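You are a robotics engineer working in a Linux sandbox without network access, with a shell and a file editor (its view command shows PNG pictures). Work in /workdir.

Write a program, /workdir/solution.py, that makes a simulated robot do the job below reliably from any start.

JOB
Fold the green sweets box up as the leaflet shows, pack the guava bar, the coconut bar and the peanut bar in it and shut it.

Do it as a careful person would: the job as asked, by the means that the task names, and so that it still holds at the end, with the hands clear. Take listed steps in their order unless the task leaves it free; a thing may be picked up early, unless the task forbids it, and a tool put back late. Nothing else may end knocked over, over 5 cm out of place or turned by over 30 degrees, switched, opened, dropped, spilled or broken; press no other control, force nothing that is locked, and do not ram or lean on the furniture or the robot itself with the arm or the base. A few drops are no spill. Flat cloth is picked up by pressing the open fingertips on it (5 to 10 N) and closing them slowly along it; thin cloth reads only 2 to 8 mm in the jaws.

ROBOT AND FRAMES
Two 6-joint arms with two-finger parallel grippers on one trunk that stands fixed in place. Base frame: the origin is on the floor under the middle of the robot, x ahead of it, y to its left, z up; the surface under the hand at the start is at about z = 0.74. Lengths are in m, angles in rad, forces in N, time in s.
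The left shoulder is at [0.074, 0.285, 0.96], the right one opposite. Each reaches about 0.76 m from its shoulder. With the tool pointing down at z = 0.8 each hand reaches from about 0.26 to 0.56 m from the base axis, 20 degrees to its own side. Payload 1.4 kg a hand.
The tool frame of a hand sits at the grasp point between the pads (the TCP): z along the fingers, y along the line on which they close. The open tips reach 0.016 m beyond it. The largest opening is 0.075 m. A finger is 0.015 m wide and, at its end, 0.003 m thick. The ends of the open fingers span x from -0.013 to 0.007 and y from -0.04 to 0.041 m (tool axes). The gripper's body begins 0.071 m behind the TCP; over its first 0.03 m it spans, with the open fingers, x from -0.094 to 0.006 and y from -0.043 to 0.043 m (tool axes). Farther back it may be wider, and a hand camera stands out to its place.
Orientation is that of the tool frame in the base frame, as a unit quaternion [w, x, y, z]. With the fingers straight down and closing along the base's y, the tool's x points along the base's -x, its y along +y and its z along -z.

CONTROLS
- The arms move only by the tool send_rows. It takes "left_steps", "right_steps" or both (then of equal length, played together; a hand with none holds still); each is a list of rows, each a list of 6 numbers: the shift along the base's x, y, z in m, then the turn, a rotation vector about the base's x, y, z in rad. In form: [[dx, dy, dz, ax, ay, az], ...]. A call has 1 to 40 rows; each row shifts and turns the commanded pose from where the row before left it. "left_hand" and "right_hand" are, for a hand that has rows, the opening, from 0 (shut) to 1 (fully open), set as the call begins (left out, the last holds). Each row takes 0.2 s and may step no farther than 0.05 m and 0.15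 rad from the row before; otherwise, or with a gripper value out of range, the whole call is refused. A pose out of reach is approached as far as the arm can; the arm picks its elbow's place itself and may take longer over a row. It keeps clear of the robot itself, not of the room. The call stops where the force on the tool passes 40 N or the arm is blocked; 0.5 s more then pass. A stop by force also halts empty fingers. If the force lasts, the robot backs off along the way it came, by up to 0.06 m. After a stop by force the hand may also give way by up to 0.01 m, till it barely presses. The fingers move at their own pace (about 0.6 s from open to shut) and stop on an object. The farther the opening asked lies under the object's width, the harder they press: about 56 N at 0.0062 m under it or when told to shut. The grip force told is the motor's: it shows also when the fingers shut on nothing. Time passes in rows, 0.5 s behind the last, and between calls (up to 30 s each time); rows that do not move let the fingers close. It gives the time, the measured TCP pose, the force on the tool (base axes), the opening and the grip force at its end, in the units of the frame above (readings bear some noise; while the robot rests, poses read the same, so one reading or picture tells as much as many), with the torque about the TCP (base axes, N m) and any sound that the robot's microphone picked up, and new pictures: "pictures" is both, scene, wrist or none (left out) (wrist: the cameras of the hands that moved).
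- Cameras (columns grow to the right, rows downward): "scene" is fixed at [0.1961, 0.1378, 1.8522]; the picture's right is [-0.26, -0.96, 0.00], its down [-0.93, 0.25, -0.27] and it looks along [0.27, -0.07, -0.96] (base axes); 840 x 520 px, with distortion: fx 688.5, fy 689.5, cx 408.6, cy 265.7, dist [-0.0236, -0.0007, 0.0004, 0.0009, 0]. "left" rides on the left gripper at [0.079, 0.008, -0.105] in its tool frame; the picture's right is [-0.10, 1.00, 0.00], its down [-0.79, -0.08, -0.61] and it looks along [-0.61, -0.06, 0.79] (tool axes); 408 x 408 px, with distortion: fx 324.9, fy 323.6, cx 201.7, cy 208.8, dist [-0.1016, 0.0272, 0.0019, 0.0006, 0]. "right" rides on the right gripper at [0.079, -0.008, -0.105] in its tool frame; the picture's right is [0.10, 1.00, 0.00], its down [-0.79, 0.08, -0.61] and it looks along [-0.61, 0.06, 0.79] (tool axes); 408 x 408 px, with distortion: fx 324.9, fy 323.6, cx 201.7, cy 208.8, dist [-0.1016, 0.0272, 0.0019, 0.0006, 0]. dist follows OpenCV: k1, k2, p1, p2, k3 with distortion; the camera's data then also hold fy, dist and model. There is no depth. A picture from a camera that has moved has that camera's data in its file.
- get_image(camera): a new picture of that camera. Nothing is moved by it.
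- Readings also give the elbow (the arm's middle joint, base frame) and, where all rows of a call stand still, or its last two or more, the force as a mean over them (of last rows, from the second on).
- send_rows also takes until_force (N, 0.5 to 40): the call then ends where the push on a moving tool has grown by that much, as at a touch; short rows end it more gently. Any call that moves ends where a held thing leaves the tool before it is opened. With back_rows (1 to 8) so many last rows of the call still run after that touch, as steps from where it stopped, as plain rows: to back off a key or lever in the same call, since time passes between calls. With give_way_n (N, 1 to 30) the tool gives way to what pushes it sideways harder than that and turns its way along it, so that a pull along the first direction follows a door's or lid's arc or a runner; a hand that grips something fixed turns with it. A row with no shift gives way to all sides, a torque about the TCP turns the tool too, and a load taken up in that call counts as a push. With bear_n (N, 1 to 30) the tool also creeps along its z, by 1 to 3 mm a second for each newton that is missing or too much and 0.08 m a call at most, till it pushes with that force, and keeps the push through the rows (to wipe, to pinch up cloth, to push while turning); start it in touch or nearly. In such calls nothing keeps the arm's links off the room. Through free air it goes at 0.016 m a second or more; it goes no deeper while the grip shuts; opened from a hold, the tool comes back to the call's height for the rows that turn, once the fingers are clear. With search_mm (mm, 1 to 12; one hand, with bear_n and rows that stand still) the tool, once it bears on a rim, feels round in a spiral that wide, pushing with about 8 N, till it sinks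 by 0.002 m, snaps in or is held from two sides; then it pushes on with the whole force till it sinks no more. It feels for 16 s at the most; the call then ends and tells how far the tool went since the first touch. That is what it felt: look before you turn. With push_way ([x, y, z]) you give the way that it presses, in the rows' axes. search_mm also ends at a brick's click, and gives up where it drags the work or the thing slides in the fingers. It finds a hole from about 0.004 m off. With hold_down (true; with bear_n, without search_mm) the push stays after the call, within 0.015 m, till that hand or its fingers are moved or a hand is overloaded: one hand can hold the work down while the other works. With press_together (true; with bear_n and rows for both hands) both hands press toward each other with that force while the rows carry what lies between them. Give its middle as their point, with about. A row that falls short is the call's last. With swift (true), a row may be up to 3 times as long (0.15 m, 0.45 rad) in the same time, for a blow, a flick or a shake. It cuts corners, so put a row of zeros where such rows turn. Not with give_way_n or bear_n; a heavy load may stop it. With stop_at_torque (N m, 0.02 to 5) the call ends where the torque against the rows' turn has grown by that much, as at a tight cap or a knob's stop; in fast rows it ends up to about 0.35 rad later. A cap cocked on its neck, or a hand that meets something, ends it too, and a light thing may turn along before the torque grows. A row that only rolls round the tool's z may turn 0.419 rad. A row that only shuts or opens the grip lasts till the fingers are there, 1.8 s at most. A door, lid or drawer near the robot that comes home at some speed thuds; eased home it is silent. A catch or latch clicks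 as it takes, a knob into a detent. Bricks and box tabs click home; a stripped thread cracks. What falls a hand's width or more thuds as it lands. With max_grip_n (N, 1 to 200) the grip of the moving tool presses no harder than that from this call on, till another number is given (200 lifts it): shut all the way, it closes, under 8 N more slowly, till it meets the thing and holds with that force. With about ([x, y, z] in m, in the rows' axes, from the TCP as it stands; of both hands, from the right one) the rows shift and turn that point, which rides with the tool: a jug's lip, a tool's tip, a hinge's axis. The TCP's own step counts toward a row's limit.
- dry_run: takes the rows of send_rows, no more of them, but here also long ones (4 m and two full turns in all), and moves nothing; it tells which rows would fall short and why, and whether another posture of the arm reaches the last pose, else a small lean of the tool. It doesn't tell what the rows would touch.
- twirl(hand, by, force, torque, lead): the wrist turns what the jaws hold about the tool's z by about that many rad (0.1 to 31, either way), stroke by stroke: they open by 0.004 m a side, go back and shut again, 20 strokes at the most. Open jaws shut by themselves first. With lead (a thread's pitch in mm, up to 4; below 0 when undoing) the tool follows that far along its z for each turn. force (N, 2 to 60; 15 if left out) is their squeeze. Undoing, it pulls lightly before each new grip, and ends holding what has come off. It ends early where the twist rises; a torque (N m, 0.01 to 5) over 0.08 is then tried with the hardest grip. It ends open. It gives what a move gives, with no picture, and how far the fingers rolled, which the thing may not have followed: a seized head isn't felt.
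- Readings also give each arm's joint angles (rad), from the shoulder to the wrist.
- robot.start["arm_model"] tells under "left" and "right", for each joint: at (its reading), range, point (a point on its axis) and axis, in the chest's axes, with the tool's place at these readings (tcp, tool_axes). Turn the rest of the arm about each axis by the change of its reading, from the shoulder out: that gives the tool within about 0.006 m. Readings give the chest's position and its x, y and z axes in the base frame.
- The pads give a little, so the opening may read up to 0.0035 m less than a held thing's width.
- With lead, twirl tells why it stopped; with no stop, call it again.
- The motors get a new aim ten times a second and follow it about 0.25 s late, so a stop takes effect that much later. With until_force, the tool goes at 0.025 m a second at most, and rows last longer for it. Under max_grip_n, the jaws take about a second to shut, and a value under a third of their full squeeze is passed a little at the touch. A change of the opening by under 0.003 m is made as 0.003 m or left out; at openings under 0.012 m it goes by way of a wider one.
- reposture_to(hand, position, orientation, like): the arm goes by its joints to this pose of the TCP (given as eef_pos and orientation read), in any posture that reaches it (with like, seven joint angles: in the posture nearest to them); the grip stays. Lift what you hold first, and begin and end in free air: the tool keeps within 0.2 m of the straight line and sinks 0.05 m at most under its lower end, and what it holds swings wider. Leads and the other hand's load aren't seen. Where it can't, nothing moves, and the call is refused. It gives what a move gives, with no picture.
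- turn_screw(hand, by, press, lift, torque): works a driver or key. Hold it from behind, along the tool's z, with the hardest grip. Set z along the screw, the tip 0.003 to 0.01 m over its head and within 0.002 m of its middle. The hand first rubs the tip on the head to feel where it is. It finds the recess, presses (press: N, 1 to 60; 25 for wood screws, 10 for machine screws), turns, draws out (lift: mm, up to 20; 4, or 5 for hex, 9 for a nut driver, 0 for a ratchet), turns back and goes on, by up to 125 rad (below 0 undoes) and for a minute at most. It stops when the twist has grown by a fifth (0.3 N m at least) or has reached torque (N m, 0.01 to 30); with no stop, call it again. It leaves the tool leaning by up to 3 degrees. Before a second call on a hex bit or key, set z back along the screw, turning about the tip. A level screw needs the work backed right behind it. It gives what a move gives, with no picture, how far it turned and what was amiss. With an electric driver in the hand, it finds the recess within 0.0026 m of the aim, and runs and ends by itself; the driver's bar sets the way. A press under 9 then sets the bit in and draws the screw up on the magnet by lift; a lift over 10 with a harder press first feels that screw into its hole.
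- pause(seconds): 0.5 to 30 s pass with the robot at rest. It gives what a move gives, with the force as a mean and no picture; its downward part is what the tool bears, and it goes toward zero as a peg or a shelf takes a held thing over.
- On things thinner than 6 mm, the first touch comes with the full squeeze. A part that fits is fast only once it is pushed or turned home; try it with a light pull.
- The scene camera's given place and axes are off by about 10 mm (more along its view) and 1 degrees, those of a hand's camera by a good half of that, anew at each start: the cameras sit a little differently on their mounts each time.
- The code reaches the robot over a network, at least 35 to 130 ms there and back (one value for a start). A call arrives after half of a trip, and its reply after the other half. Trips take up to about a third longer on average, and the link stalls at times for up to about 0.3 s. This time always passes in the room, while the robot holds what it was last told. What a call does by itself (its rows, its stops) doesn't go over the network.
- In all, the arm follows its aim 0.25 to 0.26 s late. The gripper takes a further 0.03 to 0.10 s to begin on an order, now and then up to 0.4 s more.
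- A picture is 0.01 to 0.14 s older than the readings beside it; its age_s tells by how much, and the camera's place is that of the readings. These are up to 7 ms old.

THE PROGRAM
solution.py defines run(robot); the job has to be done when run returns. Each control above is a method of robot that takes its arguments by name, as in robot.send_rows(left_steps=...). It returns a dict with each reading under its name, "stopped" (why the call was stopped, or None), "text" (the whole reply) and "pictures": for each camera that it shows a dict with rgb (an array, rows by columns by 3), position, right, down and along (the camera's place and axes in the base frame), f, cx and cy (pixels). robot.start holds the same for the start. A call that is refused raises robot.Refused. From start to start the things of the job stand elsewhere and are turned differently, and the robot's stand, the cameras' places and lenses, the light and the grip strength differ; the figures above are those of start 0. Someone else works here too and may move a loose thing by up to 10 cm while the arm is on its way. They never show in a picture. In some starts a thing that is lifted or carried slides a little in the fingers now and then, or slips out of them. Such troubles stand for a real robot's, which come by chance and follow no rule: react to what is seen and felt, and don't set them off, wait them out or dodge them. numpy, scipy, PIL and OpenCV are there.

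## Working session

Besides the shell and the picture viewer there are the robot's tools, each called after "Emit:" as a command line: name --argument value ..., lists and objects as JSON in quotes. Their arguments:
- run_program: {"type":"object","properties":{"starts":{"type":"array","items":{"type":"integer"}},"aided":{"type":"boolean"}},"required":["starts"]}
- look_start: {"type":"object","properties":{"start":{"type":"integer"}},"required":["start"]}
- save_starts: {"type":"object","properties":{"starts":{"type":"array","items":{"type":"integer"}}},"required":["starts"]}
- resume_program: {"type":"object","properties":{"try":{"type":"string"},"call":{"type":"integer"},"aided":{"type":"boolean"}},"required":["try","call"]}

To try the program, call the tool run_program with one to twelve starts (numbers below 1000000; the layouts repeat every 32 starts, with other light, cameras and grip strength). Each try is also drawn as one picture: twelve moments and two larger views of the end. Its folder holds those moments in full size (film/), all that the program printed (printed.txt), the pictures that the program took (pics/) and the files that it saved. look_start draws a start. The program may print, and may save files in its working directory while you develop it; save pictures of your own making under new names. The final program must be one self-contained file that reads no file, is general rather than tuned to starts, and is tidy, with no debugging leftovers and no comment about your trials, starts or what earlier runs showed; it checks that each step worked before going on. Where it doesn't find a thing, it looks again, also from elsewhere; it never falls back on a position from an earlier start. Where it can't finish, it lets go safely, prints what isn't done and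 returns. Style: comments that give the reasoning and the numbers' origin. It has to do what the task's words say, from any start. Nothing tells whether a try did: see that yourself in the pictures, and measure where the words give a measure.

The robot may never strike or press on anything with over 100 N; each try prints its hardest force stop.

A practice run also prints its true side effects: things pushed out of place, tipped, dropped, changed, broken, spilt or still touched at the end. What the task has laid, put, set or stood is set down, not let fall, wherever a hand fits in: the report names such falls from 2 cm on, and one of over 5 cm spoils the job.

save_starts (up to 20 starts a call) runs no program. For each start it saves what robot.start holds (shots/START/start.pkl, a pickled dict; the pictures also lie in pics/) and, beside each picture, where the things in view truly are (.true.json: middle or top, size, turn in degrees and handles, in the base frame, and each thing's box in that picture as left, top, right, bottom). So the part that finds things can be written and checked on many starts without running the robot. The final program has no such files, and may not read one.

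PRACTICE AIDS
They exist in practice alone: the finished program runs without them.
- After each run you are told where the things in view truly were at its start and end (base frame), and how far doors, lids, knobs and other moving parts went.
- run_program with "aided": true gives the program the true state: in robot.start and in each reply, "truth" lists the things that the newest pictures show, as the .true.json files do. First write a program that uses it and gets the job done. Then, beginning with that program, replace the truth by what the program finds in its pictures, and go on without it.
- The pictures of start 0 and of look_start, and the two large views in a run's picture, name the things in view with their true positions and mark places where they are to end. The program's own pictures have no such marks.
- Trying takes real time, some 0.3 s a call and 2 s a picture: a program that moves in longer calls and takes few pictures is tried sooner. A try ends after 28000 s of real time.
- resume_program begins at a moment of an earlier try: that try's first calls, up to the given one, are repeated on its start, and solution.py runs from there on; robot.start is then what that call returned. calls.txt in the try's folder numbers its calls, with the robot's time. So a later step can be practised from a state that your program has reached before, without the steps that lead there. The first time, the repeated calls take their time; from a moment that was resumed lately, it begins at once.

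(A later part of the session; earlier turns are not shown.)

```bash
cd /workdir && cat src/60_handle* src/62_arr* src/75_pack* src/90_run*
```

```text
# ---------------------------------------------------------------- handling the bars

PACKING_LEAN = 32                   # toward the camera: that swings the gripper's body clear of the standing lid
OPEN = 68                           # leaves 13 mm on either side of a bar
LOW = 28                            # a bar is carried just over the others, so it falls little if it slips


def grip(spot, lean, height=0):
    """The pose that holds a bar across its width, when it lies at this spot and height."""
    # The fingers end 3.5 mm over the ground; their low corner is 7 mm from their middle.
    return pose((*spot[:2], height + 3.5 + 7 * np.sin(np.radians(abs(lean)))), rot_z(spot[2]) @ hand(0, -lean))


def way_to_grip(job, name, leans):
    """An arm, a lean and the bar's spot, turned end for end if need be, for a grip that is free; or None."""
    bar, heights = job.bars[name], job.heights(without=name)
    near = job.left if bar.place[1] > job.box.place[1] else job.right
    for arm in (near, job.other(near)) if len(leans) > 1 else (near,):
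        plane = heading(bar.place - arm.points[0])
        spots = sorted((bar.spot, bar.spot + 180 * UP), key=lambda spot: abs(wrap(spot[2] - plane)))
        for lean in leans:
            for spot in spots:
                if all(job.allows(arm, grip(spot, lean, height), heights, OPEN) for height in (0, 60)):
                    return arm, lean, spot
    return None


def see_bar(job, name, view, aim):
    """See from close by that a bar lies about at this spot. Returns its exact spot, turned the same way round."""
    near = (length(CELLS - aim * (1, 1, 0)) < 40) & (job.table.support > 10)
    bar, shows = fit_bar(view, search_bar([view], name, near))
    off = vec(*(bar.spot - aim)[:2], wrap(2 * (bar.spot - aim)[2]) / 2)
    if not shows or length(off[:2]) > 25 or abs(off[2]) > 15:
        raise Trouble(f"the {name} bar is not where it was")
    job.bars[name] = bar
    return aim + off


def draw_nearer(job, name):
    """Drag a bar that the fingers cannot get round toward the robot, with a fingertip on its top."""
    bar, heights = job.bars[name], job.heights(without=name)
    arm = job.left if bar.place[1] > 0 else job.right
    plane = heading(bar.place - arm.points[0])
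    turns = (rot_z(plane) @ hand(body * arm.side, -lean) for lean in (25, 35, 45, 52) for body in (-70, 70))
    axes = next((axes for axes in turns if all(job.allows(arm, pose(bar.place + UP * height, axes), heights, 0)
                                               for height in (8, 60))), None)
    if axes is None:
        raise Trouble(f"the {name} bar is out of reach")
    job.rest(job.other(arm))
    see_bar(job, name, *job.travel(arm, pose(bar.place + UP * 60, axes), opening=0, look=True), bar.spot)
    bar = job.bars[name]
    free = ndimage.distance_transform_edt(heights == 0)
    way = max((rot_z(plane + bend) @ vec(-80, 0, 0) for bend in (0, -30, 30, -60, 60)),
              key=lambda way: min(free[cell_of(bar.points() + way)].min(), 6))
    top = pose(bar.place + UP * BAR[2] / 2, axes)
    job.move(arm, shifted(top, z=10), step=15)
    job.settle(arm)
    job.move(arm, shifted(top, force=-3 * UP), shifted(top, force=unit(way) * 2 - 3 * UP),
             shifted(top, *way, force=unit(way) * 2 - 3 * UP), shifted(top, *way[:2], 40), step=8)
    bar.place = bar.place + way


def pick_up(job, name, leans):
    """Take a bar a little off the table. Returns the arm, its lean and the bar's spot."""
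    for _ in range(3):
        if way := way_to_grip(job, name, leans):
            break
        draw_nearer(job, name)
        job.find_bars()
    else:
        raise Trouble(f"the {name} bar cannot be gripped")
    arm, lean, spot = way
    job.rest(job.other(arm))
    # The second look comes at the last moment, as somebody may move the bar meanwhile.
    spot = see_bar(job, name, *job.travel(arm, grip(spot, lean, 60), opening=OPEN, max_grip_n=200, look=True), spot)
    job.move(arm, grip(spot, lean, 24), step=15)
    job.settle(arm)
    spot = see_bar(job, name, *job.move(arm, look=True), spot)
    job.move(arm, grip(spot, lean, 20), grip(spot, lean), step=10)
    job.move(arm, opening=0, max_grip_n=4, wait=8)          # soft sweets dent from 7 N on
    arm.carries = name
    check_grip(arm)
    job.move(arm, grip(spot, lean, LOW), step=10)
    check_grip(arm)
    return arm, lean, spot


def check_grip(arm):
    if abs(arm.width - BAR[1]) > 5:
        raise Trouble(f"the {arm.carries} bar is not in the fingers")


def carry(job, arm, lean, start, goal):
    """Take the held bar to another spot, as low as the way allows, along a line or else a curve."""
    heights, shares = job.heights(without=arm.carries), np.linspace(0, 1, 13)[1:, None]
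    outline = Bar("", np.zeros(3), np.eye(3)).points()
    plane = heading(goal - arm.points[0])
    way = goal - (*start[:2], plane + wrap(start[2] - plane))       # the wrist cannot turn round behind
    for height in (LOW, 80, 130):
        for paces in ((1, 1, 1), (1, 1, 0.4), (1, 1, 2.5), (0.3, 1, 1), (0.3, 2.5, 2.5)):
            spots = goal - way * (1 - shares ** paces)
            poses = [grip(spot, lean, height) for spot in spots]
            if (heights[cell_of(laid(outline, spots))] % UNKNOWN).max() < height - 5 and \
                    all(job.allows(arm, step, heights % UNKNOWN, BAR[1], give=8) for step in poses):
                job.move(arm, grip(start, lean, height), *poses, step=20)
                return check_grip(arm)
    put_down(job, arm, grip(start, lean))
    raise Trouble("there is no way to carry the bar")


def put_down(job, arm, goal, opening=58):
    job.move(arm, shifted(goal, z=12), step=15)
    job.settle(arm)
    job.move(arm, shifted(goal, z=-1.5), step=5)
    check_grip(arm)
    arm.carries = None
    job.move(arm, opening=opening, wait=3)
    job.move(arm, shifted(goal, z=70), step=20, max_grip_n=200)


def park(job, name, needed):
    """Lay a bar down off the needed part of the table, pointing at the robot, where it is easy to take."""
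    arm, lean, start = pick_up(job, name, (0, -16, 16, PACKING_LEAN))
    others = [job.box.points()] + [bar.points() for other, bar in job.bars.items() if other != name]
    room = np.minimum(np.minimum(needed, job.table.support - 10), distance_to(np.vstack(others)) - 25)
    spots = np.mgrid[360:501:20, 260:501:15, 0:1].reshape(3, -1).T * vec(1, arm.side, 1)
    tightest = room[cell_of(laid(Bar("", np.zeros(3), np.eye(3)).points(), spots))].min(1)
    goal = spots[(np.minimum(tightest, 30) - length(spots) / 30).argmax()]
    carry(job, arm, lean, start, goal)
    put_down(job, arm, grip(goal, lean))
    see_bar(job, name, *job.move(arm, opening=OPEN, look=True), goal)


# ---------------------------------------------------------------- arranging the table

# The front and back walls are raised with the blank lying crosswise, the lid to the right, so that each
# wall faces one arm. For the rest the lid points away from the robot, and each side faces one arm.
CROSSWISE = vec(390, 20, -183)
LENGTHWISE = vec(420, -20, -90)


def choose_stations(job):
    """Shift both places of work toward the robot or its right, if things stand near them."""
    outline = outline_of(Box(0, 0, 0))
    swept = np.vstack([laid(outline, CROSSWISE),
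                       *laid(outline[outline[:, 1] < 175], between(CROSSWISE, LENGTHWISE, 8))])
    shifts = np.mgrid[-40:1:10, -60:1:20].reshape(2, -1).T
    tight = np.maximum(0, 35 - job.table.room[cell_of(swept + shifts[:, None])].min(1))
    shift = vec(*shifts[(tight + length(shifts) / 10).argmin()], 0)
    job.crosswise, job.lengthwise = CROSSWISE + shift, LENGTHWISE + shift


def needed_room(job, spots=None):
    """A map of the distance from all that the blank and the low parts of the hands will pass over.

    spots: the way that the flat blank has still to go; None when the walls are up.
    """
    def lane(x, y, spot):
        return laid(np.mgrid[x[0]:x[1]:8, y[0]:y[1]:8].reshape(2, -1).T, spot)

    flat, points = Box(0, 0, 0).points(), [lane((-290, 291), (-70, 71), job.lengthwise),
                                           lane((-190, 191), (-130, 131), job.lengthwise)]
    if spots is not None:
        points += [*laid(flat, spots), lane((-100, 41), (-190, 401), job.crosswise), laid(flat, job.crosswise),
                   *laid(flat[flat[:, 1] < 120], between(job.crosswise, job.lengthwise, 12))]
    return distance_to(np.vstack(points))


def make_room(job, needed):
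    """Move aside the bars that lie in the way."""
    for name in sorted(job.bars, key=lambda name: -abs(job.bars[name].place[1])):
        for tries_left in range(5, -1, -1):
            if needed[cell_of(job.bars[name].points())].min() > 12:
                break
            if not tries_left:
                raise Trouble(f"the {name} bar is in the way")
            if not job.tried(f"move the {name} bar aside", lambda job: park(job, name, needed)):
                job.find_bars()


def is_at(job, spot, distance=15, degrees=6):
    return length((job.box.spot - spot)[:2]) < distance and abs(wrap(job.box.spot[2] - spot[2])) < degrees


def slide_blank(job):
    """Slide the flat blank a stretch toward its crosswise place, with a fingertip of each hand on it."""
    spots = route(job.box, job.crosswise, job.table.room)
    make_room(job, needed_room(job, spots))
    # The hands get in each other's way beyond 70 degrees. The soft arms lag by about 5 mm and 4 degrees.
    spots = spots[:sum(np.ptp(spots[:count + 1, 2]) <= 70 for count in range(len(spots)))]
    spots = np.vstack([spots, spots[-1] + np.clip(spots[-1] - spots[-2], (-4, -4, -4), (4, 4, 4))])
    inner = FACES[0][ndimage.distance_transform_edt(PLAN >= 0)[tuple((FACES[0][:, 1::-1] * 2 + 600).astype(int).T)] > 30]
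    tracks, press, friction = laid(inner, spots), 7, 0.45
    stages = []
    for arm in job.arms:
        ideal = np.c_[np.clip(spots[:, 0] + 10, 370, 440), spots[:, 1] + 105 * arm.side]
        reach = length(tracks - arm.points[0, :2]).max(0)
        awkward = np.maximum(reach - 550, 0) + np.maximum(335 - tracks[..., 0].min(0), 0)
        best = (length(tracks - ideal[:, None]).max(0) + 3 * awkward).argmin()
        track = np.c_[tracks[:, best], np.full(len(spots), CARD - 1)]
        # The wrists lean apart, and toward their shoulders where the way is far.
        toward = unit(arm.points[0, :2] - track[:, :2].mean(0)) * np.clip((reach[best] - 430) / 5, 0, 28)
        axes = hand(-20 * arm.side, toward[0], (15 + 0.6 * abs(toward[1])) * arm.side)
        pulls = unit(np.gradient(track, axis=0)) * friction * press - press * UP
        first, last = pose(track[0], axes), pose(track[-1], axes)
        stages.append(([shifted(first, z=70), shifted(first, z=30)], [first, shifted(first, force=-press * UP)],
                       [pose(point, axes, pull) for point, pull in zip(track, pulls)]
                       + [shifted(last, force=-press * UP), last, shifted(last, z=60)]))
    above, down, along = zip(*stages)
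    job.confirm(job.move_both(*above, opening=0, look=True), loose=8)
    job.move_both(*down, step=6)
    job.move_both(*along, step=20, ramp=8)        # one row for each spot, so the hands keep in step
    job.box = Box(*spots[-2])


def carry_box(job):
    """Take the box by its front wall to its lengthwise place."""
    holder, spots = Hand(job, job.right), route(job.box, job.lengthwise, job.table.room)
    job.working = {"front": 88}
    job.rest(job.left)
    holder.pinch_front(20, lean=20)
    held = pose((20, -57, 42), hand(180, 20))
    poses = [holder.placed(shifted(held, z=2), Box(*spot)) for spot in spots]
    job.move(job.right, *poses, shifted(poses[-1], z=-2), step=15)
    job.box = Box(*spots[-1], job.box.angles)
    holder.let_go()


# ---------------------------------------------------------------- packing

def look_into_box(job, arm, name):
    """See from over the front wall whether this bar lies in the box, and note it."""
    worker = Hand(job, arm)
    view, = job.travel(arm, worker.placed(pose((0, -60, 110), hand(90, 0, -12))), opening=75, look=True)
    inside = (np.abs((CELLS - job.box.place) @ job.box.axes)[..., :2] < (75, 55)).all(2)
    area = (from_above([view], [verdict(view, name)], CARD + 1.5 * BAR[2])[inside] > 0.4).sum() * CELL ** 2
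    if area > BAR[0] * BAR[1] / 5:
        job.packed.append(name)
        del job.bars[name]


def pack(job, name):
    """Lay a bar in the box: the first two side by side, with room for a finger between them, the third on top."""
    if way_to_grip(job, name, (PACKING_LEAN,)) is None:
        park(job, name, needed_room(job))
    arm, lean, start = pick_up(job, name, (PACKING_LEAN,))
    x, height = ((-27, CARD), (27, CARD), (0, CARD + BAR[2]))[len(job.packed)]

    def spot(x, y):
        return job.box.spot + job.box.axes @ vec(x, y, 90)

    beside, over = spot(-150 * arm.side, -15), 80           # the walls are 64 mm high
    carry(job, arm, lean, start, beside)
    job.move(arm, grip(beside, lean, over), step=20)
    check_grip(arm)
    job.move(arm, grip(spot(x, -15), lean, over), grip(spot(x, -6), lean, over - 6), step=20)
    job.settle(arm)
    put_down(job, arm, grip(spot(x, -3), lean, height), opening=50)
    look_into_box(job, arm, name)


# ---------------------------------------------------------------- the job

def prepare(job):
    """Find everything, make room, lay the blank crosswise and calibrate the arms there."""
    job.retry("find the blank", Job.get_bearings)
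    choose_stations(job)
    job.ensure("lay the blank crosswise", lambda: is_at(job, job.crosswise), slide_blank, tries=9)
    job.retry("calibrate the arms", lambda job: job.calibrate(job.find_bars(), job.LOOKS))
    make_room(job, needed_room(job, job.box.spot[None]))


def stands(job, *creases, least, most=115):
    return all(least < job.box.angles[crease] < most for crease in creases)


def fold_walls(job):
    for _ in range(3):
        for arm, crease, x, edge, pitch in ((job.left, "front", 35, -119.4, 12), (job.right, "tuck", 0, 286.3, 0)):
            job.ensure(f"lift the {crease}'s edge", lambda: job.box.angles[crease] > 11,
                       lambda job: pry(job, arm, crease, x, edge, pitch))
        job.attempt("raise the walls", raise_walls)
        if stands(job, "front", "back", least=55):
            return
    raise Trouble("it did not work to raise the walls")


def set_straight(job):
    """Bring the box within reach of both hands, its lid pointing away. A lowered lid leaves nothing to take it by."""
    job.ensure("set the box straight", lambda: is_at(job, job.lengthwise, 30, 10) or job.box.angles["lid"] > 20, carry_box)


def fold_sides(job):
    job.find_bars()
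    make_room(job, needed_room(job))
    for side in SIDES:
        job.ensure("fold the ears in", lambda: not ears_to_fold(job, side), lambda job: fold_ears(job, side), set_straight)
    for side in SIDES:
        job.ensure("raise a side", lambda: job.box.angles["outer", side] > 18, lambda job: raise_side(job, side), set_straight)
        job.ensure("fold a side wall", lambda: ("outer", side) in job.locked, lambda job: fold_side(job, side), set_straight)


def pack_bars(job):
    def step(job):
        if not job.tried(f"pack the {name} bar", lambda job: pack(job, name)):
            job.find_bars()

    for name in BARS:
        job.ensure(f"pack the {name} bar", lambda: name in job.packed, step, set_straight, tries=6)


def shut_box(job):
    def step(job):
        lid, tuck = job.box.angles["lid"], job.box.angles["tuck"]
        (shut_lid if (lid > 72 and tuck > 70) or (lid < 30 and tuck > 40) else bend_tuck)(job)

    for side in SIDES:
        job.ensure("fold a wing in", lambda: stands(job, ("wing", side), least=78), lambda job: fold_wing(job, side), set_straight)
    job.ensure("shut the lid", lambda: stands(job, "lid", least=85, most=97) and stands(job, "tuck", least=70), step, set_straight, tries=8)


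def run(robot):
    job = Job(robot)
    steps = [("lay the blank ready", prepare), ("raise the front and back walls", fold_walls),
             ("fold the side walls", fold_sides), ("pack the bars", pack_bars), ("shut the box", shut_box)]
    for number, (_, step) in enumerate(steps):
        try:
            step(job)
        except Trouble as trouble:
            job.withdraw()
            print(f"Stopped: {trouble}. Not done: {'; '.join(what for what, _ in steps[number:])}.")
            return
    print("The box is folded, packed and shut.")
```

```bash
cd /workdir && cat src/70_fold*; cat dev/x dev/xp.py | head -170
```

```text
# ---------------------------------------------------------------- folding
#
# A crease springs back to about 0.64 of its greatest bend less 10 degrees, and friction holds it within
# 19 degrees of that. So a panel stays upright once it has been bent to about 150 degrees.

def pry(job, arm, crease, x, edge, pitch):
    """Lift the free edge of a flat panel far enough for a fingertip to get under it later.

    One open finger stands on the next panel and holds it down. The other one, on the table, closes on
    the card's cut edge, and takes it along as the hand rocks over on the first.
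    """
    job.working = {crease: 17}
    worker, out = Hand(job, arm), vec(0, np.sign(edge), 0)
    heel, upright = vec(x, edge, CARD) - out * 70, hand(180, pitch)

    def rocked(angle, up=-1, force=25, share=0.75):
        """`share` of the force rests on the standing finger."""
        tilt = turn(cross(out, UP) * np.radians(angle))
        half = tilt @ out * 37.5
        return pose(heel + half + UP * up, tilt @ upright, -force * UP, cross(half * (2 * share - 1), force * UP))

    flat, top = -2.3, 38            # at first the outer finger is lower by the card's thickness
    worker.approach(rocked(flat, 80, 0), rocked(flat, 30, 0), opening=75)
    worker.go(rocked(flat, 6, 0), step=8)
    worker.settle()
    worker.go(rocked(flat, force=0), rocked(flat), step=6)
    worker.go(opening=60, max_grip_n=13, wait=7)
    if arm.width < 64:
        raise Trouble("the finger missed the card's edge")
    worker.go(rocked(flat, share=1), *(rocked(angle, share=1.1) for angle in np.linspace(5, top, 4)), step=5)
    worker.go(rocked(top, force=12, share=1), opening=75, max_grip_n=200, wait=1)
    worker.go(rocked(top, 0, 0), rocked(0.7 * top, 15, 0), rocked(0, 60, 0), step=15, ramp=7)


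def raise_walls(job):
    """Bend the front wall far inward and keep it there, which holds the blank while the back wall follows."""
    now, job.working = job.box.angles, {"front": 88, "back": 82, "lid": 0, "tuck": 18} | {("front ear", s): -25 for s in SIDES}
    left, right = Hand(job, job.left), Hand(job, job.right)

    def at(x, y, z, lean):
        return pose((x, y, z), hand(180, 0, lean))

    def against(panel, x, y, angles, lean, force=0, off=2):
        place, inward = on_panel(panel, x, y, angles, off)
        return pose((*place[:2], max(place[2], 3)), hand(180, 0, lean), inward * force)

    def on_front(angle, out=42, lean=-45, force=3):
        return against("front", 30, -56.6 - out, {"front": angle}, lean, force)

    def on_back(angle, out, lean, force, lid=0):
        return against("lid" if lid else "back", 0, 56.6 + out, {"back": angle, "lid": lid}, lean, force)

    right.hold_down(0, 35, hand(180, 0, 35), 20)
    left.approach(at(30, -135, 90, -45), at(30, -135, 50, -45), opening=0)
    left.go(at(30, -130, 10, -48), step=15)
    left.settle()
    left.go(at(30, -124, 4, -48), at(30, -107, 4, -48), step=6)
    left.go(on_front(24, 52, -48, 2), *(on_front(angle, 45) for angle in (38, 50, 70, 90)), *map(on_front, (110, 130, 150, 165)),
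            on_front(175, 35, -52, 10), step=10)
    if job.left.pose()[0][2] < 11:
        raise Trouble("the front wall did not come along")
    job.box = job.box.bent({"front": 148})
    right.lift_off(40)

    # The fingertip gets under the tuck flap, carries it up with lid and back wall, and slides down to that wall.
    beyond = against("tuck", 0, 298, now, 52, off=16)
    right.approach(at(0, 200, beyond[0][2] + 65, 40), shifted(beyond, z=32))
    right.go(beyond, step=15)
    right.go(against("tuck", 0, 290, now, 52, off=18), against("tuck", 0, 272, now, 52, off=12), step=4)
    rising = ((3, 3, 9), (10, 8, 6), (20, 12, 3), (30, 14, 2), (45, 15, 2), (60, 15, 2), (75, 15, 2))
    right.go(*(against("tuck", 0, 272, {"back": back, "lid": lid, "tuck": 22}, 52, 1, off)
               for back, lid, off in rising if back > now["back"]), step=15)
    right.go(on_back(80, 160, 52, 1.4, lid=13), on_back(85, 100, 52, 2.2, lid=10), on_back(90, 50, 50, 4.4), step=15)
    right.go(on_back(105, 50, 45, 4.4), on_back(120, 50, 40, 4.4), on_back(133, 50, 30, 6), step=10)
    left.go(on_front(175, 35, -47, 10), step=8)             # leaning less, it leaves the lid more room
    right.go(on_back(140, 52, 25, 10), on_back(150, 52, 20, 15), step=8, wait=25)
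    right.go(on_back(140, 52, 25, 5), on_back(125, 52, 35, 1), on_back(100, 52, 45, 0), on_back(70, 52, 58, 0), step=12)
    right.go(at(0, 180, 90, 50), at(0, 260, 150, 20))
    left.go(on_front(145, force=4), *(on_front(angle, force=0) for angle in (120, 95, 70)), at(30, -110, 80, -40), step=12)


# For an ear's angle: how to turn the hand (body, leans) so that it keeps clear of the walls, the lid and its wing.
EAR_HANDS = {"front ear": np.array([(0, 30, 10, -10), (45, 30, 15, -5), (90, 32, 15, 0), (120, 35, 12, 0),
                                    (165, 35, 10, 0)]),
             "back ear": np.array([(-35, 70, 38, 0), (0, 65, 38, 0), (30, 50, 36, -5), (60, 35, 33, -12),
                                   (90, 22, 25, -20), (120, 18, 10, -22), (165, 18, 0, -25)])}


def ears_to_fold(job, side):
    return [ear for ear in EAR_HANDS if job.box.angles[ear, side] < 68]


def fold_ears(job, side):
    """Swing the ears of one side inward with a fingertip, while the other hand holds the other side down."""
    worker, holder = hands_at(job, side)
    job.working = {(ear, side): 90 for ear in EAR_HANDS} | {wall: job.box.angles[wall] - 8 for wall in ("front", "back")}

    def on_ear(ear, angle, off=5, force=0, out=40):
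        y = (56.6 + 24) * (1 if ear == "back ear" else -1)
        place, inward = on_panel((ear, RIGHT), 79.8 + out, y, job.box.angles | {(ear, RIGHT): angle}, off)
        angles, *turns = EAR_HANDS[ear].T
        return pose((*place[:2], max(place[2], 16)), hand(*(np.interp(angle, angles, column) for column in turns)), inward * force)

    holder.hold_down(125, -8, hand(150, 30, -12))
    for ear in ears_to_fold(job, side):
        first = min(-25, job.box.angles[ear, side] - 5)
        outside = on_ear(ear, first, 12, out=75)
        worker.approach(shifted(outside, x=20, z=85), outside, step=25, opening=0)
        worker.go(on_ear(ear, first, 12), step=25)
        worker.go(*(on_ear(ear, angle, force=1.5 + angle / 100) for angle in (-15, 0, 20, 45, 70, 90, 110, 130, 145, 155)),
                  step=10, wait=15)
        clear = on_ear(ear, 45, 10, out=70)
        worker.go(on_ear(ear, 140, force=1), on_ear(ear, 115), on_ear(ear, 90, 8), on_ear(ear, 60, 10), clear, step=15)
        worker.go(shifted(clear, x=50, z=65))
    holder.lift_off(60)


def on_inner(outer, top, inner, leans, opening=0, out=None, force=1.2):
    """The inner finger on a side's inner wall, `out` from its crease, or with its flank under the wall's edge."""
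    slant = np.radians(max(0, 106 - leans[0] - outer - top - inner))
    angles = {("outer", RIGHT): outer, ("top", RIGHT): top, ("inner", RIGHT): inner}
    place, inward = on_panel(("inner", RIGHT), 152.9 + (out or 61.7 - 25 * np.cos(slant)), -8, angles,
                             2 + 25 * np.sin(slant))
    axes = hand(90, *leans)
    return pose(place + axes[:, 1] * np.sign(axes[0, 1]) * opening / 2, axes,
                inward * force * (1 if inward[0] < 0 else UP))


def raise_side(job, side):
    """Bend a flat side up so that it stays off the table. One hand tips the box to let a fingertip under it."""
    worker, holder = hands_at(job, side)
    job.working = {("outer", side): 35, ("top", side): 4, ("inner", side): 3} | ({} if job.locked else {"front": 88})
    holder.pinch_front(28)
    held, low = pose(*holder.arm.pose(holder.arm.goal)), hand(90, 48, -10)
    worker.go(pose((255, -22, 110), low), pose((255, -22, 60), low), pose((240, -22, 20), low), opening=0)
    worker.settle()
    job.move(holder.arm, shifted(held, z=30), step=10)
    worker.go(pose((232, -22, 7), low), pose((198, -22, 6), low), step=7)
    job.move(holder.arm, held, shifted(held, force=-12 * UP), step=8, wait=1)
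    worker.go(on_inner(12, 4, 4, (48, -10)), on_inner(25, 8, 8, (48, -12)), step=8)
    rising = [on_inner(40, 10, 8, (48, -15)), on_inner(56, 10, 8, (42, -20)), on_inner(76, 10, 8, (35, -20))]
    worker.go(*rising, step=14, wait=3)
    worker.go(*(shifted(key) for key in rising[1::-1]), pose((215, -8, 50), low), pose((255, -22, 110), low), step=20)
    holder.let_go()


def pinch_back_ear(holder):
    """Take the back ear, swung 18 degrees outward to pass the front ear, and set the back wall upright by it."""
    def on_ear(back):
        place = on_panel(("back ear", RIGHT), 79.8 + 38, 56.6 + 29, {"back": back, ("back ear", RIGHT): 72}, -CARD / 2)[0]
        return pose(place, rot_x(back - 90) @ rot_z(18) @ hand(90, 0, -43))

    holder.pinch(on_ear(holder.job.box.angles["back"]), 45)
    holder.go(on_ear(90), step=5)
    holder.job.box = holder.job.box.bent({"back": 90, ("back ear", holder.side): 72})


def roll_over(worker):
    """Bend a raised side upright, over the ears and down inside, till it hangs between the open fingers."""
    outer, top, inner = (worker.job.box.angles[name, worker.side] for name in ("outer", "top", "inner"))

    def on_outer(angle, lean, off=2):
        place, axes = on_panel(("outer", RIGHT), 83.2 + 45, -8, {("outer", RIGHT): angle}, off)[0], hand(90, lean, -25)
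        return pose(place - axes[:, 1] * np.sign(axes[0, 1]) * 29, axes)

    if top + inner < 60:
        low = hand(90, 48, -10)
        worker.approach(pose((255, -8, 110), low), pose((225, -8, 40), low), opening=0)
        worker.go(on_inner(12, 4, 4, (48, -10)), on_inner(25, 8, 8, (48, -12)), on_inner(40, 10, 8, (48, -15)),
                  on_inner(56, 10, 8, (42, -20)), step=14)
        # The fingers open: the outer one backs the outer wall while the inner one bends the rest over and down.
        worker.go(on_inner(60, 10, 8, (42, -20), 58), opening=58, step=12)
        worker.go(on_inner(78, 10, 8, (35, -25), 58), on_inner(90, 12, 8, (28, -30), 58, force=2),
                  on_inner(90, 38, 10, (18, -33), 58, force=3.5), step=12)
    else:
        # A side that has been rolled before is curled already, and only has to be set upright.
        first = max(25, outer - 25)
        worker.approach(shifted(on_outer(first, 45, 12), x=40, z=80), shifted(on_outer(first, 45, 12), x=20), opening=58)
        worker.go(on_outer(first, 45), on_outer(75, 40), on_outer(90, 25), step=10)
    worker.go(on_inner(90, 62, 14, (8, -30), 58, 38, 3.5), on_inner(90, 66, 36, (4, -28), 58, 41, 3), step=9)
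    worker.go(on_inner(90, 70, 55, (2, -28), 50, 45, 3), opening=50, step=8)
    worker.go(on_inner(90, 78, 64, (0, -28), 42, 50, 2), opening=42, step=8)


def fold_side(job, side):
    """Roll a raised side over the ears, squeeze it double, and draw its two tabs into the floor's slots."""
    worker, holder = hands_at(job, side)
    job.working = {("outer", side): 55, ("top", side): 55, ("inner", side): 65}     # as it springs open if not fast
    if job.locked:
        holder.pinch_front(28)
    else:
        job.working |= {"back": 90, "front": 90, ("back ear", -side): 72}
        pinch_back_ear(holder)
    holder.press(12)
    roll_over(worker)

    def astride(x, z, force=0):
        return pose((x, -3, z), hand(90, 0, -28), -force * UP)

    worker.go(astride(72, 10), opening=36, step=6)
    for height, grip in ((12, 8), (28, 12), (28, 6), (28, 15)):
        worker.go(astride(79, height), opening=0, max_grip_n=200, wait=4)
        if not 2 * CARD < worker.arm.width < 5 * CARD:
            raise Trouble("the side wall did not fold double")
        holder.press(0)
        # With a light grip the fingers slide down the wall, and friction takes its inner half along.
        worker.go(opening=0, max_grip_n=grip, wait=2)
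        for force in (10, 15, 20, 25):
            if job.clicks < 2 and worker.arm.pose()[0][2] > 8:
                worker.go(astride(79, height, force), ramp=5, wait=1)
        worker.go(astride(79, height), ramp=8)
        if job.clicks >= 2:
            break
        worker.go(astride(79, 28), opening=15, max_grip_n=200, step=8)
    if not job.clicks:
        raise Trouble("the side wall's tabs did not click")
    job.lock(side)
    worker.go(opening=35, max_grip_n=200, wait=2)
    worker.go(shifted(astride(80, 90), y=-39), step=15)
    holder.let_go(24)


def fold_wing(job, side):
    """Swing a wing of the standing lid inward, and squeeze it against the lid to set its crease."""
    worker, holder = hands_at(job, side)
    job.working = {("wing", side): 88, "lid": 0}

    def on_wing(angle, out, lid, body, force=0, off=3):
        """The front finger on the wing; the other stays behind the lid, and backs it."""
        place, inward = on_panel(("wing", RIGHT), 72.1 + out, 171.4, {"back": 90, "lid": lid, ("wing", RIGHT): angle}, off)
        return pose(place + rot_z(body) @ vec(0, 29, 0), rot_z(body) @ hand(0, 50), inward * force)

    def astride(opening, inward=40):
        return pose(on_panel("lid", 72.1 - inward, 171.4, {"back": 90, "lid": -2}, 2)[0] - (0, opening / 2, 0), hand(0, 50))

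    holder.pinch_front(10)
    holder.press(12)
    outside = on_wing(0, 70, -4, 15, off=18)
    worker.approach(pose((175, 0, 130), outside[1]), pose((165, outside[0][1] - 10, 110), outside[1]), opening=58, step=25)
    worker.go(on_wing(0, 44, -4, 15, off=14), step=25)
    worker.settle()
    worker.go(on_wing(0, 44, -2, 15), on_wing(20, 44, 10, 15, 1.5), on_wing(45, 40, 11, 10, 2), on_wing(70, 37, 6, 3, 2.5),
              on_wing(90, 35, 0, 0, 2.5), on_wing(110, 35, -3, 0, 2.5), on_wing(125, 36, -4, 0, 2.5), step=10)
    for opening, wait in ((30, 1), (13, 4), (28, 1)):
        worker.go(astride(opening), opening=opening, step=10, wait=wait)
    worker.go(astride(28, 10), astride(28, -20), step=8)
    worker.go(pose((170, 50, 130), outside[1]), pose((175, 0, 130), outside[1]))
    holder.let_go()


def bend_tuck(job):
    """Take the tuck flap by its end and turn it about its crease. A mere push would bend the lid instead."""
    worker, now = Hand(job, job.right), job.box.angles
    job.working = {"lid": 0, "tuck": 50}

    def on_tuck(lid, tuck, most, force=0):
        place = on_panel("tuck", 0, 229.1 + 32, {"back": 90, "lid": lid, "tuck": tuck}, -CARD / 2)[0]
        return pose(place, rot_x(min(lid + tuck, most)) @ hand(180, 30), -force * UP)

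    # Fingers that come in level would bring the wrist too near the robot's body.
    worker.pinch(on_tuck(now["lid"], now["tuck"], 65), 55)
    keys = np.linspace((now["lid"], now["tuck"]), (0, 98), 6)[1:]
    worker.go(*(on_tuck(lid, tuck, 92, 2.5) for lid, tuck in keys), step=8, wait=5)
    worker.go(on_tuck(0, 60, 92), step=8)
    worker.let_go(45)


def shut_lid(job):
    """Hold the tuck flap far bent between the fingers while the lid swings over, and press the lid home."""
    (worker, backstop), now = hands_at(job, RIGHT), job.box.angles
    job.working = {"lid": 90, "tuck": 88}

    def fingers(place, finger, opening, pitch, force):
        """The front (-1) or the rear (1) fingertip at this place, with the fingers pitched backward."""
        return pose(place - rot_x(pitch) @ vec(0, finger * opening / 2, 0), rot_x(pitch) @ hand(180, 22), force)

    def on_tuck(lid, tuck, opening, out=34, force=3, off=1):
        place = on_panel("tuck", 0, 229.1 + out, {"back": 90, "lid": lid, "tuck": tuck}, off)[0]
        return fingers(place, -1, opening, np.interp(lid, (0, 10, 32, 42, 67), (10, 3, 3, 11, 33)), -force * UP)

    def on_lid(lid, opening, pitch, force=2):
        place, inward = on_panel("lid", 0, 193, {"back": 90, "lid": lid}, 1)
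        return fingers(place, 1, opening, pitch, inward * force)

    # The light box would slide away from the push on the flap, so the other hand stands behind it.
    behind, aside = pose((10, 68, 16), hand(90, 58)), pose((160, 70, 110), hand(90, 40, -10))
    job.travel(backstop.arm, backstop.placed(aside), opening=0)
    backstop.approach(shifted(behind, 100, 10, 25))
    backstop.go(shifted(behind, y=9), behind, step=12)
    backstop.settle()

    if now["lid"] < 72:
        over = shifted(on_tuck(now["lid"], now["tuck"], 60, 40, off=10), z=20)
        job.travel(worker.arm, worker.placed(shifted(over, x=100, z=25)), opening=60)
        worker.approach(over, step=25)
        # While the lid is upright it bears the push like a strut; once it leans, it would give way before the flap.
        worker.go(on_tuck(now["lid"], now["tuck"], 60, 40, 0), on_tuck(3, 75, 60, 38), step=8)
        worker.insist(on_tuck(5, 90, 60, 38), on_tuck(8, 108, 60, 36), step=8)
        worker.insist(on_tuck(20, 115, 44), opening=44, step=8)
        worker.insist(on_tuck(32, 115, 39), opening=39, step=8)
        # The fingers may open only when the flap's edge is down behind the front wall.
        worker.insist(*(on_tuck(lid, 115, 39) for lid in (42, 52, 60, 67)), step=7)
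        worker.go(on_lid(69, 50, 20, 4), opening=50, step=6, ramp=8)
    else:
        job.travel(worker.arm, worker.placed(on_lid(55, 60, 8, 0)), opening=60)
    worker.go(on_lid(78, 60, 8), on_lid(90, 60, 0), on_lid(90, 60, 0, 8), opening=60, step=6)
    worker.go(*(on_lid(lid, 60, 0, 0) for lid in (90, 84, 70)), step=4)
    worker.go(pose((40, -60, 140), hand(180, 22)))
    backstop.go(shifted(behind, y=9), shifted(behind, 100, 10, 25), aside, step=20)


#!/bin/bash
cd /workdir; { echo "exec(open('/workdir/dev/ld.py').read())"; cat; } > /tmp/an$$.py; OPENBLAS_NUM_THREADS=1 python /tmp/an$$.py; rm /tmp/an$$.py
import pickle, time
np.set_printoptions(suppress=True,precision=1,linewidth=200)
CAL={17:{'left': [[-0.00199, 0.00347, 0.00966, -0.00053, -0.00562, 0.00351], [-0.00639, -0.01762, 0.00164, -0.02271, -0.00391, 0.02237], [-0.0, 0.00152, 0.00112, 0.0152, 0.00798, -0.0]], 'right': [[0.00343, 0.00224, -0.00776, 0.00439, 0.0055, -0.00245], [0.00751, -0.02182, 0.00795, -0.03875, 0.02392, -0.01006], [-0.0, 0.00126, 0.00085, 0.01179, 0.0071, 0.0]]}}
CAL[15]={'left': [[0.00307, -0.00193, 0.00551, 0.00195, -0.00199, -0.00017], [-0.02595, -0.01773, 0.00622, -0.01842, -0.02099, 0.03461], [-0.0, 0.00171, 8e-05, 0.01587, 0.00846, 0.0]], 'right': [[-0.00686, -0.00245, 0.00265, 0.00121, 0.00501, -0.00306], [0.02453, -0.02658, 0.01492, -0.06748, 0.03598, -0.00296], [0.0, 0.0014, -0.0008, 0.01266, 0.00374, -0.0]]}
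FRAME={15:([0.458,-0.019,-160.0],[0.467,-0.014,-158.74]),17:([.395,-.019,-77],[.4,-.0199,-76.76])}
START=15
def seen(t):
    a,b=map(np.array,FRAME[START]); d=b[2]-a[2]
    return vec(*(b[:2]+rot_z(d)[:2,:2]@(vec(*t['centre'][:2])-a[:2])),t['yaw']+d)
SHORT={'front wall':'F','back wall':'B','lid':'L','tuck flap':'T','right outer wall':'RO','right wall top':'RT','right inner wall':'RI','left outer wall':'LO','left wall top':'LT','left inner wall':'LI','right front ear':'RFE','left front ear':'LFE','right back ear':'RBE','left back ear':'LBE','right lid wing':'RW','left lid wing':'LW'}
def angles(r): return {SHORT[t['name'][17:]]:t['now'] for t in r.get('truth',[]) if 'now' in t}
RESUME=None
class X(Rig):
    def __init__(s,robot):
        start=START
        now=robot.start; S0=pickle.load(open(f'/workdir/shots/{start}/start.pkl','rb'))
        s.robot=robot; s.left,s.right=s.arms=[Arm(h,S0) for h in HANDS]; s.reply=now; s.n=0; s.log=[]
        if RESUME:
            old=pickle.load(open(f'/workdir/runs/{RESUME[0]}/log.pkl','rb')); s.log=[{k:v for k,v in r.items() if k!='pictures'} for r in old[:RESUME[1]]]; s.n=RESUME[1]; r=s.log[-1]
            for a in s.arms:
                a.read(now); a.command=r['cmd'][a.name]; a.goal=r['goal'][a.name]; a.push=r.get('push',{}).get(a.name,np.zeros(6))
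        for a in s.arms: a.mount,a.offset,a.sag=map(np.array,CAL[start][a.name])
        s.box=None; s.upd({'truth':__import__('json').load(open(f'/workdir/shots/{start}/pics/000_scene.true.json'))['things']})
        for r in s.log: s.upd(r)
    def take(s,r):
        s.n+=1; r['cmd']={a.name:a.command.copy() for a in s.arms}; r['goal']={a.name:a.goal.copy() for a in s.arms}; r['push']={a.name:a.push.copy() for a in s.arms}; s.log.append(r); return Rig.take(s,r)
    def upd(s,r):
        for t in r.get('truth',[]):
            if t['name']=='green sweets box': s.box=seen(t); s.tilt=t['tilt']
    def P(s,x,y,z,R,F=(0,0,0)): 
        B=rot_z(s.box[2]); return vec(s.box[0],s.box[1],TABLE)+B@vec(x,y,z)*MM, B@R, (vec(*F).reshape(-1,3)@B.T).ravel()
    def loc(s,p): return rot_z(s.box[2]).T@(p-vec(s.box[0],s.box[1],TABLE))/MM
    def say(s,tag,a=None,upd=False):
        A={k:round(v) for k,v in angles(s.reply).items() if abs(v)>.7}
        b=[(t['centre'],t['yaw'],t['tilt']) for t in s.reply.get('truth',[]) if t['name']=='green sweets box']
        snd=[l for l in s.reply['text'].split('\n') if 'sound' in l or 'click' in l or 'hear' in l]
        print(s.n,tag,*([s.loc(a.pose()[0]),'g',s.loc(a.pose(a.goal)[0]),'F',rot_z(s.box[2]).T@a.force] if a else []),A,*(b[0] if b else []),*snd)
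        if upd: s.upd(s.reply)
    def save(s): pickle.dump(s.log,open('log.pkl','wb'))
def tool(yaw=0,pitch=0,roll=0):
    """body side of the fin toward yaw; pitch>0: fingers point toward the body side; roll>0: fingers point to the left of it"""
    return rot_z(yaw)@rot_x(roll)@rot_y(-pitch)@DOWN
def run(robot):
    x=X(robot)
    try: exp(x)
    finally: x.save()
def say(s,tag,a=None,upd=False):
    A=' '.join(f'{k}{v:.0f}' for k,v in sorted(angles(s.reply).items()) if abs(v)>1.5)
    b=[t for t in s.reply.get('truth',[]) if t['name']=='green sweets box']; bs=''
    if b:
        d=s.loc(vec(*seen(b[0])[:2],b[0]['centre'][2]))-[0,0,1.2]; dy=wrap(seen(b[0])[2]-s.box[2])
        if np.abs(d).max()>1.4 or abs(dy)>0.5 or b[0]['tilt']: bs='BOX %.0f %.0f %.0f y%.0f t%s'%(*d,dy,b[0]['tilt'])
    snd=[l for l in s.reply['text'].split('\n') if 'sound' in l or 'click' in l or 'hear' in l]
    f=lambda v:','.join('%.0f'%u for u in v)
    print(s.n,tag,*([f(s.loc(a.pose()[0])),'g',f(s.loc(a.pose(a.goal)[0])),'F',f(rot_z(s.box[2]).T@a.force)] if a else []),A,bs,*snd)
    if upd: s.upd(s.reply)
X.say=say
def both(s,l,r,step=.005,**k):
    g={s.left:s.path(s.left,l,step),s.right:s.path(s.right,r,step)}
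    return s.play(g,**k)
X.both=both

def hand(body,lx=0,ly=0): return turn(np.radians([-ly,lx,0]))@rot_z(body)@DOWN
def mir(Rm): return np.diag([-1.,1,1])@Rm@np.diag([1.,-1,1])
def go(s,a,*ps,step=35,tag=None,opening=None,**k):
    ok=s.move(a,*[s.P(*p) for p in ps],step=step*MM,opening=None if opening is None else opening*MM,pictures=k.pop('pictures','wrist' if tag else None),**k)
    if tag: s.say(tag,a)
    return ok
X.go=go
def hold(s,a,X_,Y,H,F=18,z=3):
    s.go(a,(X_,Y,z+25,H)); s.go(a,(X_,Y,z-2,H),(X_,Y,z-2,H,(0,0,-F)),step=6); a.held=(X_,Y,z-2,H,F)
def lift_off(s,a,up=25):
    X_,Y,z,H,F=a.held; s.go(a,(X_,Y,z,H),(X_,Y,z+up,H),step=10,ramp=6)
X.hold=hold; X.lift_off=lift_off
def flat_lift(x,a,hinge,out,Lw,H,tmax,N=9,tag='lift'):
    o=x.left if a is x.right else x.right
    hinge,out=vec(*hinge,0),vec(*out,0)
    def at(t,N=N,down=0,gap=0,dz=0):
        c,s=np.cos(np.radians(t)),np.sin(np.radians(t)); d=out*c+UP*s
        return x.P(*(hinge+d*Lw+out*(2+gap)+UP*dz),H,-N*d-down*UP)
    x.move(a,at(0,0,0,4,25)); x.move(a,at(0,0,0,3,4),at(0,0,3,3,0),step=.005)
    hp=o.held
    g={o:x.path(o,[x.P(*hp[:4],out*N*.5-hp[4]*UP)],.005,.5),a:x.path(a,[at(0,N,3)],.005,.8)}
    x.play(g); x.say(tag+' pre',a)
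    x.move(a,*[at(t,N,max(0,3-t/4)) for t in [1,2,3,4.5,6,8,10,12,15,*range(18,tmax+1,4)]],step=.04,pictures='wrist'); x.say(tag+' up',a)
    g={o:x.path(o,[x.P(*hp[:4],-hp[4]*UP)],.005),a:x.path(a,[at(tmax,0),at(tmax,0,0,25,5)],.02)}
    x.play(g,pictures='wrist'); x.say(tag+' off',a)
X.flat_lift=flat_lift
def two(s,ls,rs,step=5,tag=None,ramp=4,**k):
    g={s.left:s.path(s.left,[s.P(*p) for p in ls],step*MM,ramp) or [(s.left.goal,s.left.push)],s.right:s.path(s.right,[s.P(*p) for p in rs],step*MM,ramp) or [(s.right.goal,s.right.push)]}
    ok=s.play(g,pictures='wrist' if tag else None,**k)
    if tag: s.say(tag,s.left); print('    R',s.loc(s.right.pose()[0]).round(),'g',s.loc(s.right.pose(s.right.goal)[0]).round())
    return ok
X.two=two

def pry(x,a,edge,out,body,top=40,pitch=0,F=28,grip=14,tag='pry'):
    edge,out=vec(*edge,0),vec(*out,0); ax=cross(out,UP)
    heel=edge-out*70+UP*3
    H0=turn(out*np.radians(pitch))@hand(body)
    def at(t,dz=0,F=0,share=.75):
        T=turn(ax*np.radians(t)); p=heel+T@out*37.5+UP*dz
        f=-F*UP; return (*p,T@H0,np.r_[f,cross(-(T@out)*.0375*(2*share-1),f)])
    x.go(a,at(-2.3,30),opening=75)
    x.go(a,at(-2.3,6),step=8); x.settle(a)
    x.go(a,at(-2.3,-1),at(-2.3,-1,F),step=6)
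    x.go(a,at(-2.3,-1,F),opening=60,max_grip_n=grip,wait=7); w=a.width
    x.go(a,at(-2.3,-1,F,1),at(5,-1,F,1.1),*[at(t,-1,F,1.1) for t in np.linspace(5,top,4)[1:]],step=5,tag=tag+' top'); print('   w',w,a.width)
    x.go(a,at(top,-1,F*.5,1),opening=75,max_grip_n=200,wait=1)
    x.go(a,at(top,0),at(top*.7,15),at(0,60),step=15,ramp=7,tag=tag+' off')
def drag(x,to,N=7,mu=.45):
    L,R=x.left,x.right; b0=x.box.copy(); d=vec(*to)-b0; d[2]=wrap(d[2])
    u=rot_z(-(b0[2]+d[2]/2))@vec(0,1,0)
    n=max(2,int(np.ceil((np.linalg.norm(d[:2])+abs(d[2])*.002)/.012)))
    poses={}
    for a in x.arms:
        loc=vec(0,.025,.002)+u*.105*a.side; H=rot_x(-20*a.side)@rot_z(-10*a.side)@DOWN
        pts=[vec(*(b0+d*t)[:2],TABLE)+rot_z(b0[2]+d[2]*t)@loc for t in np.linspace(0,1,n+1)]
        fs=[unit(g)*mu*N-N*UP for g in np.gradient(np.array(pts),axis=0)]
        poses[a]=([(pts[0]+UP*.03,H)],[(pts[0],H),(pts[0],H,-N*UP)],[(p,H,f) for p,f in zip(pts,fs)]+[(pts[-1],H,fs[-1]),(pts[-1],H,-N*UP)],[(pts[-1],H),(pts[-1]+UP*.06,H)])
    for i,step in enumerate((.035,.006,.02,.02)):
        x.play({a:x.path(a,poses[a][i],step) for a in x.arms},{a:0 for a in x.arms},pictures='wrist' if i==3 else None)
    x.upd(x.reply); print(x.n,'drag',np.round(x.box*[1000,1000,1]),'want',to)
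def side_of(x,s): return (x.right,x.left) if s>0 else (x.left,x.right)
def M(s,X_,Y,Z,H,F=(0,0,0)):
    """a pose of the right side, mirrored if s<0"""
    return (X_,Y,Z,H,F) if s>0 else (-X_,Y,Z,mir(H),np.r_[-F[0],F[1],F[2]] if len(F)==3 else np.array(F)*[-1,1,1,1,-1,-1])
def look(x,tag,l=(-170,-90,190),r=(170,-90,190)):
    x.two([(*l,hand(60,-15,-15))],[(*r,hand(120,15,-15))],step=35)
    x.take(x.robot.send_rows(left_steps=[[0]*6],right_steps=[[0]*6],pictures='both')); x.say(tag); x.upd(x.reply)
EARS={'front ear':((-35,30,10,-10),(0,30,10,-10),(45,30,15,-5),(90,32,15,0),(120,35,12,0),(165,35,10,0)),
      'back ear':((-35,70,38,0),(0,65,38,0),(30,50,36,-5),(60,35,33,-12),(90,22,25,-20),(120,18,10,-22),(165,18,0,-25))}
def ear(x,s,name,U,top=158):
    a=side_of(x,s)[0]; K=np.array(EARS[name],float); sg=-1 if name=='front ear' else 1
    def at(t,off=5,f=0,dz=0,r=38):
        A={**U,(name,1):t}; H=hand(*[np.interp(t,K[:,0],K[:,i]) for i in (1,2,3)])
        return M(s,*(on_panel((name,1),79.8+r,sg*(56.6+24),A,off)+UP*dz),H,fold(A)[name,1][0]@UP*f)
    p=at(-25,12,0,0,75)
    x.go(a,(p[0]+s*20,p[1],110,p[3]),p,at(-25,12),step=25,opening=0)
    x.go(a,*[at(t,f=1.5) for t in (-15,0,20,45,70,90)],step=10,tag=name+' 90')
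    x.go(a,*[at(t,f=1.5) for t in (110,130,145,top)],step=10,wait=15,tag=name+' top')
    x.go(a,at(140,f=1),at(115),at(90,8),at(60,10),at(45,10,0,0,70),step=15,tag=name+' rel')
    p=at(45,10,0,0,70); x.go(a,(p[0]+s*50,p[1],90,p[3]))
def pinch_front(x,s,F=14):
    """the hand of side s holds the front wall"""
    a=side_of(x,s)[0]; HR=hand(180,45,0)
    x.go(a,M(s,150,-60,130,HR),M(s,90,-60,92,HR),opening=45); x.go(a,M(s,40,-58,42,HR),step=15); x.settle(a)
    x.go(a,M(s,40,-57,42,HR),opening=0,wait=3); x.go(a,M(s,40,-57,42,HR,(0,0,-F)),tag='pinch'); x.upd(x.reply)
def unpinch(x,s):
    a=side_of(x,s)[0]; HR=hand(180,45,0)
    x.go(a,M(s,40,-57,42,HR),ramp=7); x.go(a,M(s,40,-57,42,HR),opening=40,wait=2); x.go(a,M(s,90,-57,92,HR),M(s,150,-57,130,HR))
def side_up(x,s):
    a=side_of(x,s)[0]
    x.go(a,M(s,240,-8,50,hand(90,45,-10)),opening=0); x.go(a,M(s,228,-8,7,hand(90,48,-10)),step=15)
    x.go(a,M(s,222,-8,3,hand(90,48,-10)),M(s,203,-8,3,hand(90,48,-10)),step=4,tag='under')
    def at(o,t,i,lx,ly,off=2,r=49,f=1.2):
        A={('outer',1):o,('top',1):t,('inner',1):i}
        return M(s,*on_panel(('inner',1),152.9+r,-8,A,off),hand(90,lx,ly),fold(A)['inner',1][0]@UP*f)
    x.go(a,at(5,3,18,48,-10,10),at(20,5,20,48,-12,5),step=8)
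    x.go(a,at(40,5,20,48,-15),at(60,5,20,42,-20),at(80,5,20,35,-25),at(90,5,22,28,-26,r=46),step=14,tag='up')
    x.go(a,at(90,15,40,15,-28,r=45,f=3),at(90,20,60,0,-28,r=45,f=3),step=10,tag='over')
HP=hand(180,45,-4)
def grab(x,s):
    a=side_of(x,s)[0]
    x.go(a,M(s,150,-62,130,HP),M(s,90,-62,92,HP),opening=45); x.go(a,M(s,40,-61,42,HP),step=15); x.settle(a)
    x.go(a,M(s,40,-59.5,42,HP),opening=0,wait=3,tag='pinch'); x.upd(x.reply)
def carry(x,s,to,z=46):
    a=side_of(x,s)[0]; b0=x.box.copy(); d=vec(*to)-b0; ps=[]
    for t in np.linspace(0,1,4):
```

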